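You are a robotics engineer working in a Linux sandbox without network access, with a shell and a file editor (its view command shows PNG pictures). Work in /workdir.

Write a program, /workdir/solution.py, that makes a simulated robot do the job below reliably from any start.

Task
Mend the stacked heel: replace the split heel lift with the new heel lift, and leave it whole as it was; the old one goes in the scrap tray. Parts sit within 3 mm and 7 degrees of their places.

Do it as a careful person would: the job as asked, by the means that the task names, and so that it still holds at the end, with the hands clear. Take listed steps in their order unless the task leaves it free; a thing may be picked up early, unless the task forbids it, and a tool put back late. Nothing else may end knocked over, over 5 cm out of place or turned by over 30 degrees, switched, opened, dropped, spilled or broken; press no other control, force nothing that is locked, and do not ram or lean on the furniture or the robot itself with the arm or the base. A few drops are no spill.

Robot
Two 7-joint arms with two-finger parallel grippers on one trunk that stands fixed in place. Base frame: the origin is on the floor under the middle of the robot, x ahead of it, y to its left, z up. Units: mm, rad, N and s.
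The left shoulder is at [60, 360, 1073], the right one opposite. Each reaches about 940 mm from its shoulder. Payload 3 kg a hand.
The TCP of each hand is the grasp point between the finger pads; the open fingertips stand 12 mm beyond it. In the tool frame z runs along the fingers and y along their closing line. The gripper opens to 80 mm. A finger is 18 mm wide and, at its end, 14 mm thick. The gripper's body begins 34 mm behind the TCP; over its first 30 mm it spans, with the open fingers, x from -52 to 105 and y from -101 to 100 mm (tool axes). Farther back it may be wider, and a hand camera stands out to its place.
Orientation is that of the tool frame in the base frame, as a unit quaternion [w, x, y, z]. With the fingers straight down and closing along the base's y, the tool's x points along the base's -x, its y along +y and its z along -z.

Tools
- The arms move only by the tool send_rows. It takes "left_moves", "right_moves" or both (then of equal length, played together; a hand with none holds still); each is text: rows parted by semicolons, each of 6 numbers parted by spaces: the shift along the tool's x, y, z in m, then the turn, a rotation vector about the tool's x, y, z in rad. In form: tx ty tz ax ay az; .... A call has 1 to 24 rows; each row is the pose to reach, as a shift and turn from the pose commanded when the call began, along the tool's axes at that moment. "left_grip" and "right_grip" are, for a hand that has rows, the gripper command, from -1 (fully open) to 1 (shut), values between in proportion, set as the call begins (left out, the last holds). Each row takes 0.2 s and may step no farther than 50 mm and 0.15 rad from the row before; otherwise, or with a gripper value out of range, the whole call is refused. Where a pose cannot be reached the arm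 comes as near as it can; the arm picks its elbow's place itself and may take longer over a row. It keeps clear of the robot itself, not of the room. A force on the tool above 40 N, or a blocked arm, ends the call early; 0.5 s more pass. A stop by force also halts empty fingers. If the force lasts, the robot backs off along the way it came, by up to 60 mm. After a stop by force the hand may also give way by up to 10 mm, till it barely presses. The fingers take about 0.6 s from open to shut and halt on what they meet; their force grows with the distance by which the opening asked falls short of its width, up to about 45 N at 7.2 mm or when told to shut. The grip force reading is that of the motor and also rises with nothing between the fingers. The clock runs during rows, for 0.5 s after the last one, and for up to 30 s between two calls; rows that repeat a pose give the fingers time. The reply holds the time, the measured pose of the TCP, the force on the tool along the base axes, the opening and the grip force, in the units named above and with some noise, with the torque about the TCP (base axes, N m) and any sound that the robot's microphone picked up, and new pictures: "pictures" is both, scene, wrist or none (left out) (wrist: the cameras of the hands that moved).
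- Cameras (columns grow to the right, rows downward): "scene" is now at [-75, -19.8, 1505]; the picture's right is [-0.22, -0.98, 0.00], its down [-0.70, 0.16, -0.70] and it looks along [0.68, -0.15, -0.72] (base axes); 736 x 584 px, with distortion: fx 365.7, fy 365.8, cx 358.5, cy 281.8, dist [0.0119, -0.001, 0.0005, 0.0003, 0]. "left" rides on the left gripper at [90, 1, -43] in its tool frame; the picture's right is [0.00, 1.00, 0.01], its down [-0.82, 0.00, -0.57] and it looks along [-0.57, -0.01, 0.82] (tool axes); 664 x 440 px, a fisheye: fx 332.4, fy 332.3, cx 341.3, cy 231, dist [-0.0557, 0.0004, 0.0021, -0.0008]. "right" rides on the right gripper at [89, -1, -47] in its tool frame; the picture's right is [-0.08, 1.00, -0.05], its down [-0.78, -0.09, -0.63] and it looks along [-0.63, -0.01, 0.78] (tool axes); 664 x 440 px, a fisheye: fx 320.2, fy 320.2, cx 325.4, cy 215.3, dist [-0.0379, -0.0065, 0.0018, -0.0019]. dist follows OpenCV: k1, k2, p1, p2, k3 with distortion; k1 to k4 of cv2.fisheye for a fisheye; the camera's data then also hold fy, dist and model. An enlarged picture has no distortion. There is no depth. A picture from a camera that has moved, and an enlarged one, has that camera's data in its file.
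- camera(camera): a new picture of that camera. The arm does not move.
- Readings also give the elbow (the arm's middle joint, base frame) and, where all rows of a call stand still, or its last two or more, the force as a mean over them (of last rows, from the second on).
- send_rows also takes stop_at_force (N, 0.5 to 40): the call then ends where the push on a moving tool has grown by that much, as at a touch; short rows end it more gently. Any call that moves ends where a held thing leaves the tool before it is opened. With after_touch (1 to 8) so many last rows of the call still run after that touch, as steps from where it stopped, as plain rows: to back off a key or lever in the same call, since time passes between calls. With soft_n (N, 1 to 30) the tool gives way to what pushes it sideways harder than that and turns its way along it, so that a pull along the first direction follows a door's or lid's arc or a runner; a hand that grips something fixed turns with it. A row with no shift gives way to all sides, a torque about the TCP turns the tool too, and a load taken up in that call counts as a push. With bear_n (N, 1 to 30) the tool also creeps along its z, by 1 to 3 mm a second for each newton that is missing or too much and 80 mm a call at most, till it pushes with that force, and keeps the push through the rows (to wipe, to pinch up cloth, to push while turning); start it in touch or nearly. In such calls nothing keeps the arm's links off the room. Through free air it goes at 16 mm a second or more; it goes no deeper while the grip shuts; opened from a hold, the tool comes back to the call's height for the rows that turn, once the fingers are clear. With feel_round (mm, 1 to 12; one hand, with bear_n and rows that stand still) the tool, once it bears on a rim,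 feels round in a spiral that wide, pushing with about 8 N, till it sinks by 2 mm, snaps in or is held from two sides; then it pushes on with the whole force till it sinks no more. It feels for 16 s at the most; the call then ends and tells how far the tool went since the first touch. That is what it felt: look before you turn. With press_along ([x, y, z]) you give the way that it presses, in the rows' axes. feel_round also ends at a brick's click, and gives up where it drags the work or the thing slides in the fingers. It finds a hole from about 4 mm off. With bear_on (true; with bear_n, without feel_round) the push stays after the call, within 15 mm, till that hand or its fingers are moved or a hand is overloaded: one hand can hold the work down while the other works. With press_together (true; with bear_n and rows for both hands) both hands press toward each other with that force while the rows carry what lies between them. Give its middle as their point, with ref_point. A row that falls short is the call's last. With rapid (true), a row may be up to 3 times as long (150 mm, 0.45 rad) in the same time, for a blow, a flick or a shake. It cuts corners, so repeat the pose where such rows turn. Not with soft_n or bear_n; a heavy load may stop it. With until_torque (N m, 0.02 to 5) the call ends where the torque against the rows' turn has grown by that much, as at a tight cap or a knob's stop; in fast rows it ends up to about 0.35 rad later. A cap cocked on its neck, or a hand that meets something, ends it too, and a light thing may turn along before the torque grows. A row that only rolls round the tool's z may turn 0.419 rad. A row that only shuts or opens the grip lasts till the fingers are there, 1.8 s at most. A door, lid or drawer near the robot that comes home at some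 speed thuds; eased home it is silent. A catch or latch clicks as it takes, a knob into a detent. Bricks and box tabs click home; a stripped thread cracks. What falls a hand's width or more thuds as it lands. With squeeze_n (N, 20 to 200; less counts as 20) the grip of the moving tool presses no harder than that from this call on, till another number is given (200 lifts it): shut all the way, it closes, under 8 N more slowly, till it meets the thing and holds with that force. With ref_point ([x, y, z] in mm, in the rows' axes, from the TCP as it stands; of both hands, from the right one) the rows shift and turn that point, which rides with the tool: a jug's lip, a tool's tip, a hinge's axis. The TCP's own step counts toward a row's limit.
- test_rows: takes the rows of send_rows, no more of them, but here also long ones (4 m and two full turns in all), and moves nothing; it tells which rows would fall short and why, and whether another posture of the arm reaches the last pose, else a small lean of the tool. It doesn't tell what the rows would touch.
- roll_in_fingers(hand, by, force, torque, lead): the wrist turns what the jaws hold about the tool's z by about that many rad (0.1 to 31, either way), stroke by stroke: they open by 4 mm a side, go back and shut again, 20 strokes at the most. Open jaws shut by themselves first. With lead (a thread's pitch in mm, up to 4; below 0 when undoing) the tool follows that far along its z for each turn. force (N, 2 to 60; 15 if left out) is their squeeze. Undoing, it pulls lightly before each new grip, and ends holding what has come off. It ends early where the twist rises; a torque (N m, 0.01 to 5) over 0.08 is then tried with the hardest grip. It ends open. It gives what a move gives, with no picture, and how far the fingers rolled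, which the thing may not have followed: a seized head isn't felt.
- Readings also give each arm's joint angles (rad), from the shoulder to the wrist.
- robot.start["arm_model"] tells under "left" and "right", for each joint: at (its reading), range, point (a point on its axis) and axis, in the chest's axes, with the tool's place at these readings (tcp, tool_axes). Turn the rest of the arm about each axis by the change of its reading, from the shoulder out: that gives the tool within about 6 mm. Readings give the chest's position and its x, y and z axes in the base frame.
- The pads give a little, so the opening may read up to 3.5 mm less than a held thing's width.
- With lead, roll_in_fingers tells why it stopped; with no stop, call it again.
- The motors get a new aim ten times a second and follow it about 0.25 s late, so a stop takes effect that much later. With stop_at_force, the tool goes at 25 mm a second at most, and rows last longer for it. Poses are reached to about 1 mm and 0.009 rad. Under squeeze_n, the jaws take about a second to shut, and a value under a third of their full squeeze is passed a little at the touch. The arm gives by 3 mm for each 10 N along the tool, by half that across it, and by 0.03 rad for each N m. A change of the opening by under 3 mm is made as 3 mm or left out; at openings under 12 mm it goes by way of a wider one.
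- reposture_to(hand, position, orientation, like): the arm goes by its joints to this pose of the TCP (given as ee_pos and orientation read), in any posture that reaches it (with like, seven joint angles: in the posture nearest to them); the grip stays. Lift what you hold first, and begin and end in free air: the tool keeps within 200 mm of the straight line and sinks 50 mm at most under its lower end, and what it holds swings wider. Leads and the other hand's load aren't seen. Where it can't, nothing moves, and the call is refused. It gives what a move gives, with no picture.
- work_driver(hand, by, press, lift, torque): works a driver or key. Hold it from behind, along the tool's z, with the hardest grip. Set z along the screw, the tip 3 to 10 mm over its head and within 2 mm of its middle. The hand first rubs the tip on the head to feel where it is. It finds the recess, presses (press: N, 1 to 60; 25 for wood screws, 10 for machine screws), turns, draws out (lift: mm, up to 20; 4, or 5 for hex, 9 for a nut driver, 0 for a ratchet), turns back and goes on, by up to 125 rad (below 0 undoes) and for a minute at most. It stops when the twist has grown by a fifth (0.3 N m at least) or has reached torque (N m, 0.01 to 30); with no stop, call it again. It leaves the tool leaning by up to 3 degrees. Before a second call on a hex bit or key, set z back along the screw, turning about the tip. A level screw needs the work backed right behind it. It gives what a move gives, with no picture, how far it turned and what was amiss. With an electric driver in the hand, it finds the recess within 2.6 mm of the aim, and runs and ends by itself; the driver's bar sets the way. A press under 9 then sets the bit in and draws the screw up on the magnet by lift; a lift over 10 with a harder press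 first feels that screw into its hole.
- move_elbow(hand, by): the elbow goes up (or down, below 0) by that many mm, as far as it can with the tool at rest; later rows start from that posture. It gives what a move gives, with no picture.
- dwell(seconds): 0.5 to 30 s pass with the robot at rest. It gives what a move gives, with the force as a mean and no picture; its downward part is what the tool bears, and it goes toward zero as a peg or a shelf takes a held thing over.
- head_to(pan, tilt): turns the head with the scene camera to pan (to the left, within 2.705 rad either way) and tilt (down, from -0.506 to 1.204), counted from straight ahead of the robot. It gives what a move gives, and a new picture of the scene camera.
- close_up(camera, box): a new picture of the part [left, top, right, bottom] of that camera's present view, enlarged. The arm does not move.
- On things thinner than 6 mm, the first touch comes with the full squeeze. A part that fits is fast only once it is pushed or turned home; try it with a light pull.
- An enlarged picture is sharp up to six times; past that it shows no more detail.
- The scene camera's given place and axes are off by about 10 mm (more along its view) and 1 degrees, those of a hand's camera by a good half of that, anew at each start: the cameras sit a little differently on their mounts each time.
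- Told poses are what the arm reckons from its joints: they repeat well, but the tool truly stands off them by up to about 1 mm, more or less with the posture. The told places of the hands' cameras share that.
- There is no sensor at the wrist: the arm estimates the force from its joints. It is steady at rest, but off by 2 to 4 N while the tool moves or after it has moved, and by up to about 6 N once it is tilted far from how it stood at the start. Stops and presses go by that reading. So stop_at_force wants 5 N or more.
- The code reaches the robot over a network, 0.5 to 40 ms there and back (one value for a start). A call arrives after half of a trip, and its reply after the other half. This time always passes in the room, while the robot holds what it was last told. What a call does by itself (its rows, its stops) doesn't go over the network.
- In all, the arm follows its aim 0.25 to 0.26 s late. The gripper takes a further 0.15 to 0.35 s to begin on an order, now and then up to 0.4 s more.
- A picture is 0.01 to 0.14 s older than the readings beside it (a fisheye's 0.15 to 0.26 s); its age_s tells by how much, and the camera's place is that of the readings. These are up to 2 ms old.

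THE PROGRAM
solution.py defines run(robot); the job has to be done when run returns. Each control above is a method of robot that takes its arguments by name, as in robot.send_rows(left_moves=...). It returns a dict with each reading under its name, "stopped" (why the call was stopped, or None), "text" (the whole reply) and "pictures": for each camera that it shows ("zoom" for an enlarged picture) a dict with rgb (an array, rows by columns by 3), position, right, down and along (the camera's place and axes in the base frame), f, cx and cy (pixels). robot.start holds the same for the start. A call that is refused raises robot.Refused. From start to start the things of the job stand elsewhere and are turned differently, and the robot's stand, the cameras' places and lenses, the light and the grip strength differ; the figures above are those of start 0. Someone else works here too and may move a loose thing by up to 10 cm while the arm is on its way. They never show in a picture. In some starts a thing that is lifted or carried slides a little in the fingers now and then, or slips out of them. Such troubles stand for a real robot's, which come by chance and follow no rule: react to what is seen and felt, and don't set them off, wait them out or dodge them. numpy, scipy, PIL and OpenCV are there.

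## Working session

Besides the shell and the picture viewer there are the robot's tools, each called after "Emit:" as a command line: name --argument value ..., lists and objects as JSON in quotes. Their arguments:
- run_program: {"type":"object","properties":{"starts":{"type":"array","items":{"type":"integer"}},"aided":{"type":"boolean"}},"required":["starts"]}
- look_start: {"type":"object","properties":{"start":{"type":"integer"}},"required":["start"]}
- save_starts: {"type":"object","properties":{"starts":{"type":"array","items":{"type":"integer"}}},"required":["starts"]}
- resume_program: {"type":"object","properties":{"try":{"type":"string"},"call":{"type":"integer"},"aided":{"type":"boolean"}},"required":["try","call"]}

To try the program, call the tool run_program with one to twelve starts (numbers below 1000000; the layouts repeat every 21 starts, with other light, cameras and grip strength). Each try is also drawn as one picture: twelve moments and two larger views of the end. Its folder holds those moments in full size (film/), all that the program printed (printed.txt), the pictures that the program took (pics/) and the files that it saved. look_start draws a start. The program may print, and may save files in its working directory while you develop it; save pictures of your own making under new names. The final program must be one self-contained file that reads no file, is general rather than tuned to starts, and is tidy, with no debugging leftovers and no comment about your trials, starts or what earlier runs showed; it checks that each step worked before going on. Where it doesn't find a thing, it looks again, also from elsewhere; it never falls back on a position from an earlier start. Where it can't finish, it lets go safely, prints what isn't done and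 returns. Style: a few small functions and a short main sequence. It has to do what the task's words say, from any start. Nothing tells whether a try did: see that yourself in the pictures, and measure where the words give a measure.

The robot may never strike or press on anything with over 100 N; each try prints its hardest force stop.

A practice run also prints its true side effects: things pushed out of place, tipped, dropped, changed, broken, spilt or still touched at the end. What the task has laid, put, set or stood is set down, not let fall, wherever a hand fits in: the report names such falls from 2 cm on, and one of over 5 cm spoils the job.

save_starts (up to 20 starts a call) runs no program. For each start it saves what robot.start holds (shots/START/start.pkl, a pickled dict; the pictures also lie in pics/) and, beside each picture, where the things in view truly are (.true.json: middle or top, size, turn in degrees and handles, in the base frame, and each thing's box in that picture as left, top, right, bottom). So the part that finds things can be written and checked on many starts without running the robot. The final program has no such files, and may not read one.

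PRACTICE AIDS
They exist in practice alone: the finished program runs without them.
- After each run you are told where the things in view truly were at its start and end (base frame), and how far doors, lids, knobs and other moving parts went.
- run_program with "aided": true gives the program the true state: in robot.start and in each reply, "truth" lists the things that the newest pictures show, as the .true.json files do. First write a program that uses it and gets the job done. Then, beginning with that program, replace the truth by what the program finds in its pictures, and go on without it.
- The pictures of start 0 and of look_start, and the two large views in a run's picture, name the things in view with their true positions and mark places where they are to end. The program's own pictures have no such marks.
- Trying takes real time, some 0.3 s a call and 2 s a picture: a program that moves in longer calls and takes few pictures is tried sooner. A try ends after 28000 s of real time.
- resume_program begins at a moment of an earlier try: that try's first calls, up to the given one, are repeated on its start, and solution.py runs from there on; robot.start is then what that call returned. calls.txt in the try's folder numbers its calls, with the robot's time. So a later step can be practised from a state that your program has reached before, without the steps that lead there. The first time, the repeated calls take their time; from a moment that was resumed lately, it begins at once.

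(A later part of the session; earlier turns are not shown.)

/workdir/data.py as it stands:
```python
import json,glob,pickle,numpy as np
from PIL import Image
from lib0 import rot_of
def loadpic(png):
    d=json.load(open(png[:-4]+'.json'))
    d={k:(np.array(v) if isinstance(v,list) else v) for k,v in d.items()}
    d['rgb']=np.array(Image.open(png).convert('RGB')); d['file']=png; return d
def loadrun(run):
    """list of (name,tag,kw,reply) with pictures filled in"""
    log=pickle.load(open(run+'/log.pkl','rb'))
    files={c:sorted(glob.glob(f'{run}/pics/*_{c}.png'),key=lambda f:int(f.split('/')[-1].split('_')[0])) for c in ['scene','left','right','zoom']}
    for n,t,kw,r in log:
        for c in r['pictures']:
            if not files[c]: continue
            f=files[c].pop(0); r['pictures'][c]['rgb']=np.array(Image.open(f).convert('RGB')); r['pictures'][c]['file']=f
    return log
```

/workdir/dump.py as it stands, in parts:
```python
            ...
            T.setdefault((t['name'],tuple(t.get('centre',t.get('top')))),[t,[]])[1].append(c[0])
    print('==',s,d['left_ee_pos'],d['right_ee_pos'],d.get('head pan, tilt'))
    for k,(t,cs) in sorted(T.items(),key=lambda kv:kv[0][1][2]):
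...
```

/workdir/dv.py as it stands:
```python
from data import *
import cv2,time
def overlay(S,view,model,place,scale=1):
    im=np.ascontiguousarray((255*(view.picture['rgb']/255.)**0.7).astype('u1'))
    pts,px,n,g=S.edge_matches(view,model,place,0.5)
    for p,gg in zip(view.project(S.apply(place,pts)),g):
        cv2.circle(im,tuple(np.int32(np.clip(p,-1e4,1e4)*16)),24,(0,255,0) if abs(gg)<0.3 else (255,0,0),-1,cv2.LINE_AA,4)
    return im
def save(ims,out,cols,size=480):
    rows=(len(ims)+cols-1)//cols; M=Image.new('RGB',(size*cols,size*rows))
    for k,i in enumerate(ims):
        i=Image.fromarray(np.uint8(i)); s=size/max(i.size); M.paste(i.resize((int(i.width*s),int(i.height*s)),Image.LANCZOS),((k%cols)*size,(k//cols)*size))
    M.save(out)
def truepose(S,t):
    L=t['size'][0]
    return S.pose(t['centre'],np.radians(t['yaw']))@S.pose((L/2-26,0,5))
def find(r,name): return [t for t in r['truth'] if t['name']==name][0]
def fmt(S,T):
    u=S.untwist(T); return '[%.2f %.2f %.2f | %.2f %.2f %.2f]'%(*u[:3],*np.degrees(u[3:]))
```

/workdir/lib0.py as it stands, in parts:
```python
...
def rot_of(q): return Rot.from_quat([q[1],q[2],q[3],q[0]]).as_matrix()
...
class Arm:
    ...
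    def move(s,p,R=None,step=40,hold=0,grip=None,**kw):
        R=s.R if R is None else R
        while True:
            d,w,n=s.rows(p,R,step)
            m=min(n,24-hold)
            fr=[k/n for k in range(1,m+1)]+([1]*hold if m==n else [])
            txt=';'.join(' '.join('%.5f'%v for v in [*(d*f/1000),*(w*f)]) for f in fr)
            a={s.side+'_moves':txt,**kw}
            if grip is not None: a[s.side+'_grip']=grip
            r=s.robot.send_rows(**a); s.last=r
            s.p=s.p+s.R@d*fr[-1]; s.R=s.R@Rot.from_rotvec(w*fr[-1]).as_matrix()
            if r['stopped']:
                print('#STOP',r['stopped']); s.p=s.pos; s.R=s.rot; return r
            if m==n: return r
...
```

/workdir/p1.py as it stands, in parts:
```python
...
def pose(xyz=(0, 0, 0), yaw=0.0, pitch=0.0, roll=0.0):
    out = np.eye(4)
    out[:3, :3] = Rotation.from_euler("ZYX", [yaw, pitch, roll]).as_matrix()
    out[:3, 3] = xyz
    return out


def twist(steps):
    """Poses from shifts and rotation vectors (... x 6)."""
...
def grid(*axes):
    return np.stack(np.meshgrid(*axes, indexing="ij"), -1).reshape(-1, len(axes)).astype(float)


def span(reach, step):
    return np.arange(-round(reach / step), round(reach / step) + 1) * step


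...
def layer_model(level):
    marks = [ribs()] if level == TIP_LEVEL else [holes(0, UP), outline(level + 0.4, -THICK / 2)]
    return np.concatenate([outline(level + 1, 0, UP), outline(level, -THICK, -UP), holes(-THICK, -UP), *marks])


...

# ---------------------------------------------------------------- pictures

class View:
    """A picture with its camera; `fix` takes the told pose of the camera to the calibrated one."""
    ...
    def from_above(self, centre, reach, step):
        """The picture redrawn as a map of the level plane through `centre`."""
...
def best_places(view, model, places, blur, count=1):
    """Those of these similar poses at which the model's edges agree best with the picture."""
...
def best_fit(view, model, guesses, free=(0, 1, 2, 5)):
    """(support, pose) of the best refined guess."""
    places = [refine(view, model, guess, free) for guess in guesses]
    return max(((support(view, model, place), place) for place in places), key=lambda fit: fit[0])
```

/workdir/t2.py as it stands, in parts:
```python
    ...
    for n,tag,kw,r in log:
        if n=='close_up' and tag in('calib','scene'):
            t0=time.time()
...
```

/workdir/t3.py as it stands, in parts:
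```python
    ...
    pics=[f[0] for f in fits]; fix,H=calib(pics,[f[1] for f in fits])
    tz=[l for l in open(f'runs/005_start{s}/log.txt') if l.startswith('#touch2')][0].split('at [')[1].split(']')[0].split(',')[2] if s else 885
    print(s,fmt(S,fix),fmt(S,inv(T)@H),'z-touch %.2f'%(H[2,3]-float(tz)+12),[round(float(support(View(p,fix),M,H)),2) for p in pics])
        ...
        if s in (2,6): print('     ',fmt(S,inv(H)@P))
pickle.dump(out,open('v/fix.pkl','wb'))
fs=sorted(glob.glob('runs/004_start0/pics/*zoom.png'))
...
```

```bash
cd /workdir; cat > t4.py <<'E'
from dv import *; import p1 as S; from p1 import *
fx=pickle.load(open('v/fix.pkl','rb')); ims=[]
FL=pose(pitch=np.pi)
for s in [1,2,3,6,8,17]:
    log=loadrun(f'runs/005_start{s}'); fix,H=fx[s]; k=0
    for n,tag,kw,r in log:
        if n=='send_rows': tool=pose(r['right_ee_pos']); tool[:3,:3]=rot_of(r['right_orientation'])
        if n=='close_up' and tag=='survey' and s in(2,6): ims.append(r['pictures']['zoom']['rgb'])
        if n=='close_up' and tag in('grip','held') and k<4:
            k+=1; t0=time.time(); v=View(r['pictures']['zoom'],fix); M=layer_model(4); hand=tool@FL
            nom=hand@pose((-4.5,0,-3))
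            g=best_places(v,M,nom@twist(grid(span(10,1),[0],span(6,1),[0],span(.3,.05),[0])),0.6,3)
            sup,P=best_fit(v,M,g,range(6))
            print(s,tag,'%.2f'%sup,fmt(S,inv(hand)@P),'%.1f'%(time.time()-t0))
            if s in(6,8): ims.append(overlay(S,v,M,P))
save(ims,'v/a.png',4,440)
E
python3 t4.py
```

```text
1 grip 0.55 [-7.48 -0.62 -0.17 | 0.25 -2.73 1.16] 0.3
1 held 0.89 [-4.57 -0.11 -3.16 | 0.04 0.10 1.31] 0.2
1 held 0.89 [-4.90 -0.44 -2.90 | -0.00 0.05 1.27] 0.2
1 held 0.55 [-7.26 -0.61 -0.41 | -0.51 -3.43 -0.29] 0.2
2 grip 0.89 [-3.79 0.56 -1.69 | 0.42 0.24 -0.62] 0.2
2 held 0.94 [-3.56 0.55 -1.72 | 0.47 0.24 -0.56] 0.2
2 held 0.94 [-3.63 0.48 -1.81 | 0.35 0.23 -0.63] 0.2
2 held 0.90 [-4.16 0.14 -1.56 | 0.14 0.08 -0.59] 0.2
3 grip 0.77 [-5.02 0.11 -3.17 | -0.26 -0.20 0.46] 0.2
3 held 0.91 [-4.83 0.39 -3.47 | -0.27 0.21 0.48] 0.2
3 held 0.93 [-5.07 0.16 -3.57 | -0.20 0.22 0.53] 0.2
3 held 0.82 [-4.99 0.21 -3.31 | -0.33 -0.23 0.46] 0.3
6 grip 0.88 [-5.65 -0.11 1.14 | 0.15 0.18 0.79] 0.2
6 held 0.73 [-4.04 -0.53 -2.12 | 1.17 -2.86 -0.04] 0.2
6 held 0.77 [-4.25 -0.56 -2.06 | 1.03 -2.71 -0.25] 0.3
6 held 0.82 [-6.01 -0.47 -0.70 | 1.00 0.05 1.37] 0.2
8 grip 0.87 [-4.87 0.09 -2.10 | -0.11 0.10 0.30] 0.2
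8 held 0.94 [-4.51 0.17 -2.24 | -0.06 0.15 0.34] 0.2
8 held 0.94 [-4.40 0.26 -2.04 | -0.07 0.10 0.35] 0.2
8 held 0.87 [-4.71 0.13 -1.84 | -0.01 -0.12 0.23] 0.2
17 grip 0.81 [-3.49 -0.52 -2.36 | 0.00 0.18 -0.15] 0.2
17 held 0.94 [-3.25 -0.43 -2.41 | -0.02 0.20 -0.11] 0.2
17 held 0.94 [-2.94 -0.45 -2.82 | 0.06 0.17 -0.18] 0.2
17 held 0.86 [-3.79 -0.30 -2.71 | 0.03 0.02 -0.19] 0.2
```

View /workdir/v/a.png

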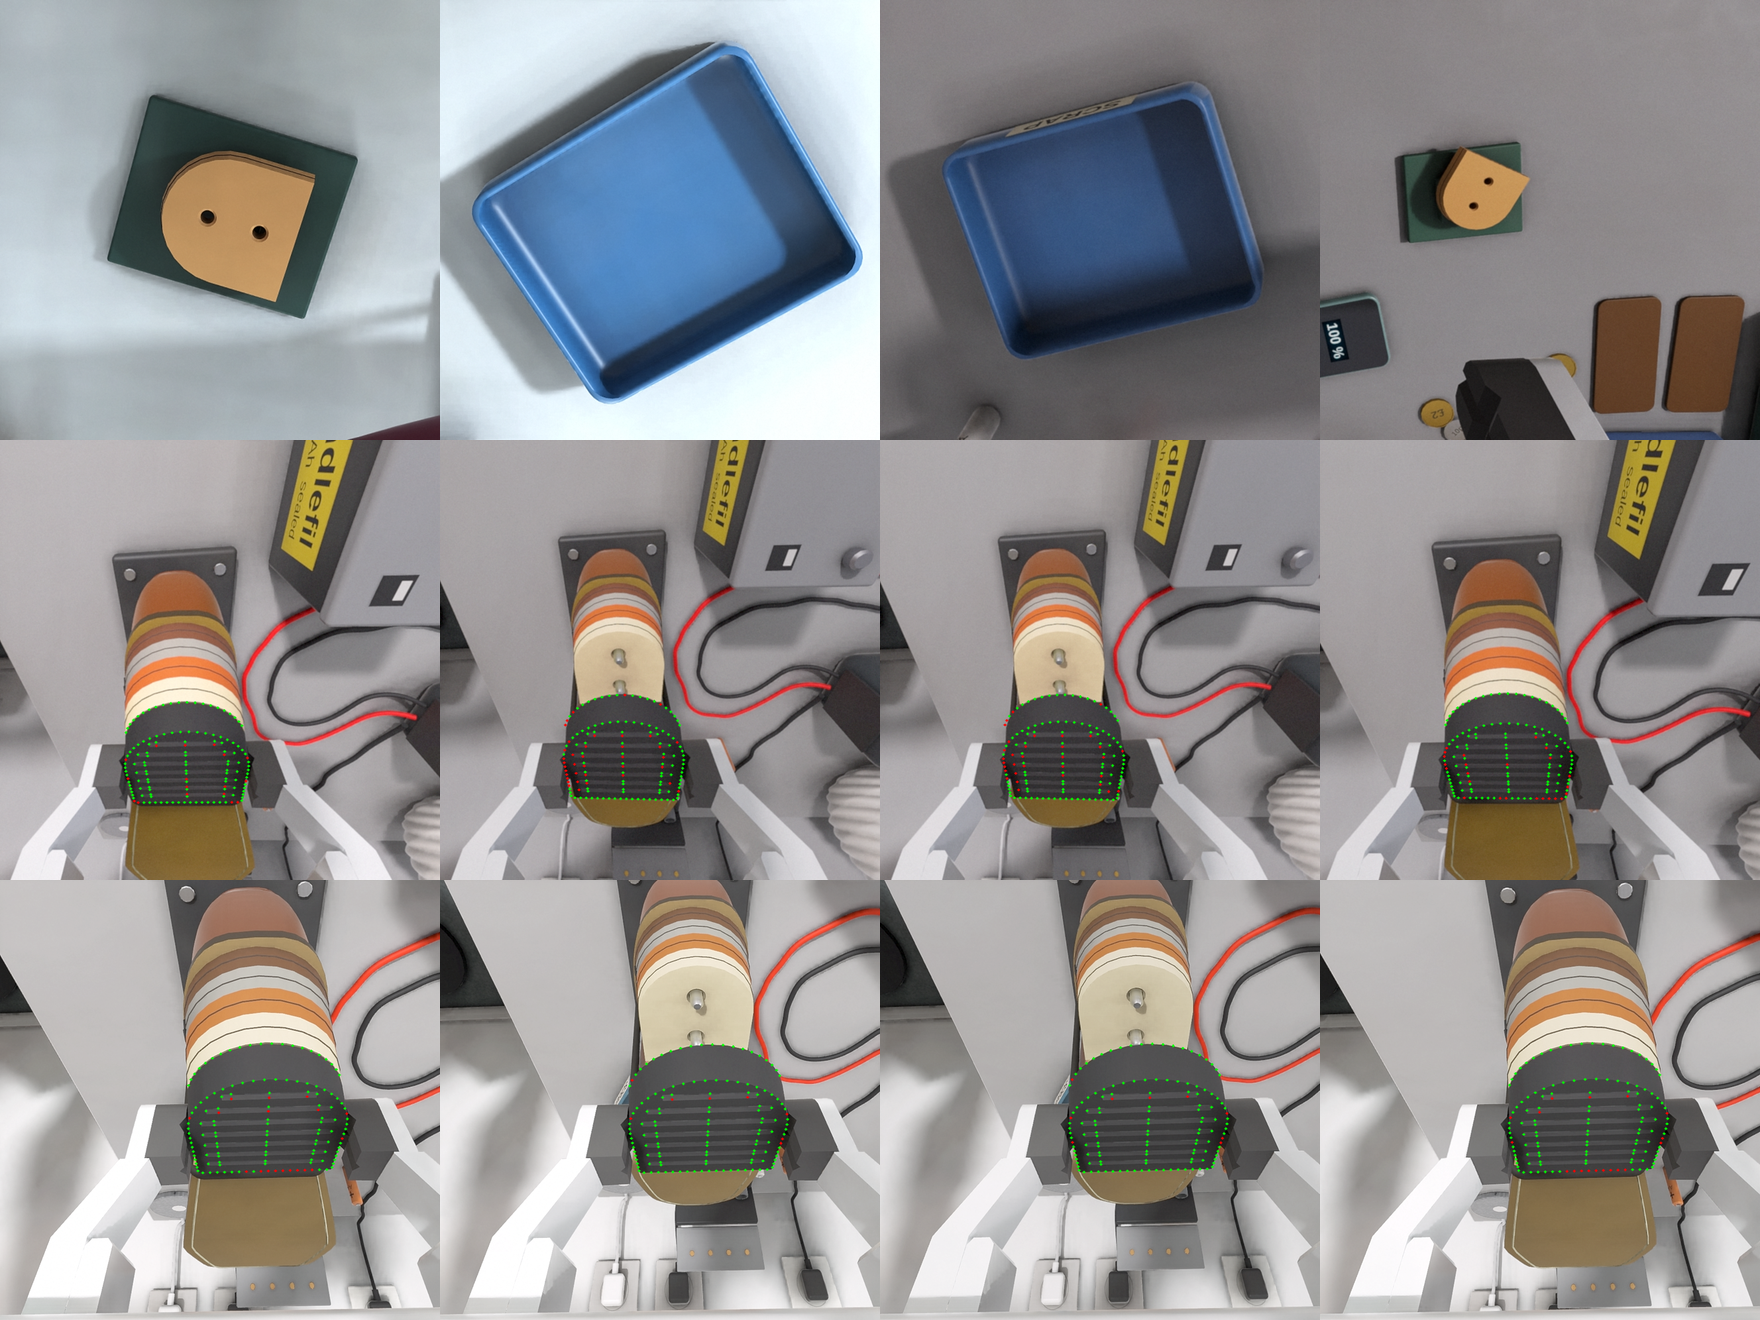

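```bash
cd /workdir
cat > t5.py <<'E'
from dv import *; import p1 as S; from p1 import *
for s in [6,8,2]:
    log=loadrun(f'runs/005_start{s}'); p=log[0][3]['pictures']['right']; print(p['rgb'].shape,p['f'],p['cx'],p['cy'],p['model'])
    for n,tag,kw,r in log:
        if n=='close_up' and tag in('grip','survey'): z=r['pictures']['zoom'];print('  ',kw['box'],z['rgb'].shape,z['f'],z['cx'],z['cy'])
def stripe_spots(view,count):
    tone=np.log(view.picture['rgb']+16.0).astype('f4'); tone=cv2.blur(tone,(5,1))
    light=tone.mean(2); red=tone[...,0]-tone[...,2]
    red=red-np.median(red)
    def lower(a,k): return np.roll(a,-k,0)
    sc=np.max([np.minimum(light-np.maximum(lower(light,-k),lower(light,-2*k)),1.5*np.minimum(lower(red,k)-lower(red,-k),2*(lower(red,k)-lower(red,2*k)))) for k in (2,3,4)],0)
    pk=sorted(zip(*np.nonzero(sc==ndimage.maximum_filter(sc,25))),key=lambda p:-sc[p])[:count]
    return [(c,r,sc[r,c]) for r,c in pk]
for s in range(20):
    d=pickle.load(open(f'shots/{s}/start.pkl','rb')); v=View(d['pictures']['scene'])
    t=[t for t in json.load(open(f'shots/{s}/pics/000_scene.true.json'))['things'] if t['name']=='rubber heel tip'][0]; b=t['box']
    c=stripe_spots(v,8); rank=[k for k,x in enumerate(c) if b[0]-3<x[0]<b[2]+3 and b[1]<x[1]<b[3]+8]
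    print(s,rank,np.round([x[2] for x in c[:4]],2),[(k,p['rgb'].shape[:2],p['f'],p.get('model')) for k,p in d['pictures'].items() if k!='left'],d['pictures']['scene'].get('dist')[:2])
E
python3 t5.py
```

```text
(440, 664, 3) 337.4 312.1 223.5 fisheye
   [189, 207, 328, 346] (664, 664, 3) 1448.6 591.7 74.9
   [391, 190, 560, 358] (664, 664, 3) 827.0 -198.6 151.2
   [156, 52, 544, 440] (664, 664, 3) 374.1 241.2 275.4
(440, 664, 3) 314.6 334.3 219.5 fisheye
   [230, 160, 359, 289] (664, 664, 3) 1522.8 539.7 305.3
   [370, 140, 513, 283] (664, 664, 3) 1190.9 -135.9 369.3
   [168, 121, 486, 440] (664, 664, 3) 454.4 352.0 182.2
(440, 664, 3) 340.7 351.9 227.1 fisheye
   [269, 143, 416, 290] (664, 664, 3) 1474.4 376.0 381.6
   [302, 147, 445, 289] (664, 664, 3) 1515.0 228.6 375.8
   [180, 76, 543, 440] (664, 664, 3) 458.7 308.9 260.9
0 [0] [0.99 0.73 0.68 0.59] [('scene', (584, 736), 365.7, 'radial'), ('right', (440, 664), 320.2, 'fisheye')] [ 0.0119 -0.001 ]
1 [0] [1.15 0.97 0.77 0.75] [('scene', (584, 736), 301.0, 'radial'), ('right', (440, 664), 345.9, 'fisheye')] [-0.0073 -0.0031]
2 [0] [1.01 0.66 0.64 0.61] [('scene', (584, 736), 332.0, 'radial'), ('right', (440, 664), 340.7, 'fisheye')] [ 0.0054 -0.013 ]
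3 [2] [1.53 1.48 1.09 1.06] [('scene', (584, 736), 358.5, 'radial'), ('right', (440, 664), 334.8, 'fisheye')] [ 0.0063 -0.0161]
4 [0] [1.16 0.72 0.66 0.62] [('scene', (584, 736), 408.1, 'radial'), ('right', (440, 664), 314.0, 'fisheye')] [-0.013 -0.006]
5 [0] [1.22 1.21 0.72 0.7 ] [('scene', (584, 736), 373.3, 'radial'), ('right', (440, 664), 337.6, 'fisheye')] [-0.0402  0.0149]
6 [0] [1.25 0.92 0.67 0.53] [('scene', (584, 736), 291.2, 'radial'), ('right', (440, 664), 337.4, 'fisheye')] [ 0.0013 -0.0021]
7 [0] [0.93 0.74 0.63 0.6 ] [('scene', (584, 736), 402.0, 'radial'), ('right', (440, 664), 341.6, 'fisheye')] [-0.0413  0.0044]
8 [0] [1.21 0.75 0.56 0.54] [('scene', (584, 736), 318.1, 'radial'), ('right', (440, 664), 314.6, 'fisheye')] [ 0.0144 -0.0004]
9 [0] [1.22 1.17 1.12 1.06] [('scene', (584, 736), 383.9, 'radial'), ('right', (440, 664), 316.9, 'fisheye')] [-0.0001 -0.0091]
10 [0] [1.17 0.89 0.76 0.65] [('scene', (584, 736), 323.1, 'radial'), ('right', (440, 664), 326.7, 'fisheye')] [-0.0081  0.0197]
11 [0] [1.09 0.72 0.7  0.64] [('scene', (584, 736), 370.1, 'radial'), ('right', (440, 664), 340.1, 'fisheye')] [-0.0303  0.0138]
12 [0] [1.12 0.75 0.72 0.7 ] [('scene', (584, 736), 379.5, 'radial'), ('right', (440, 664), 344.4, 'fisheye')] [-0.033   0.0084]
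13 [0] [1.24 0.87 0.69 0.68] [('scene', (584, 736), 384.2, 'radial'), ('right', (440, 664), 314.9, 'fisheye')] [ 0.0375 -0.0169]
14 [0] [0.98 0.74 0.72 0.67] [('scene', (584, 736), 309.7, 'radial'), ('right', (440, 664), 334.5, 'fisheye')] [-0.0141  0.0053]
15 [1] [1.13 1.1  0.8  0.77] [('scene', (584, 736), 334.4, 'radial'), ('right', (440, 664), 327.7, 'fisheye')] [ 0.0133 -0.0173]
16 [0] [1.23 0.76 0.64 0.58] [('scene', (584, 736), 310.9, 'radial'), ('right', (440, 664), 348.9, 'fisheye')] [ 0.0057 -0.0023]
17 [0] [0.95 0.82 0.58 0.55] [('scene', (584, 736), 340.4, 'radial'), ('right', (440, 664), 313.3, 'fisheye')] [0.0024 0.0065]
18 [0] [1.   0.69 0.63 0.63] [('scene', (584, 736), 331.1, 'radial'), ('right', (440, 664), 344.8, 'fisheye')] [ 0.0291 -0.0099]
19 [0] [1.04 0.92 0.79 0.77] [('scene', (584, 736), 348.0, 'radial'), ('right', (440, 664), 333.1, 'fisheye')] [ 0.037  -0.0037]
```

```bash
cd /workdir; cat > t6.py <<'E'
from dv import *; import p1 as S; from p1 import *
def chroma(t): return np.stack([t[...,0]-t[...,1],t[...,1]-t[...,2]],-1)
def disc(r): return cv2.getStructuringElement(cv2.MORPH_ELLIPSE,(2*int(r)+1,)*2)
def bare_bench(view,centre,step=2.5,reach=750):
    plan,points=view.from_above(centre,reach,step)
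    tone=plan.tone; light=tone.mean(2)
    rough=cv2.morphologyEx(tone,cv2.MORPH_GRADIENT,disc(1)).max(2)
    near=(norm(points-centre,axis=2)<300)&(rough<0.04)&(plan.picture['rgb'].max(2)>8)
    base=np.median(tone[near&(light>=np.median(light[near]))],0)
    plain=(rough<0.12)&(norm(chroma(tone-base),axis=2)<0.15)&(light>base.mean()-0.6)
    lab,n=ndimage.label(cv2.morphologyEx(plain.astype('u1'),cv2.MORPH_OPEN,disc(3)))
    area=np.bincount(lab.ravel())*step**2; area[0]=0
    return plan,area[lab]>40000
fx=pickle.load(open('v/fix.pkl','rb')); ims=[]
for s in [1,2,3,6,8,17]:
    log=loadrun(f'runs/005_start{s}'); fix,H=fx[s]
    for n,tag,kw,r in log:
        if n=='camera' and tag=='survey':
            plan,m=bare_bench(View(r['pictures']['right'],fix),H[:3,3]-(0,0,155))
            im=plan.picture['rgb'].copy(); im[m]*=(0.6,1,0.6); ims.append(im.clip(0,255))
save(ims,'v/a.png',4,460)
E
python3 t6.py
```

```text
(no output)
```

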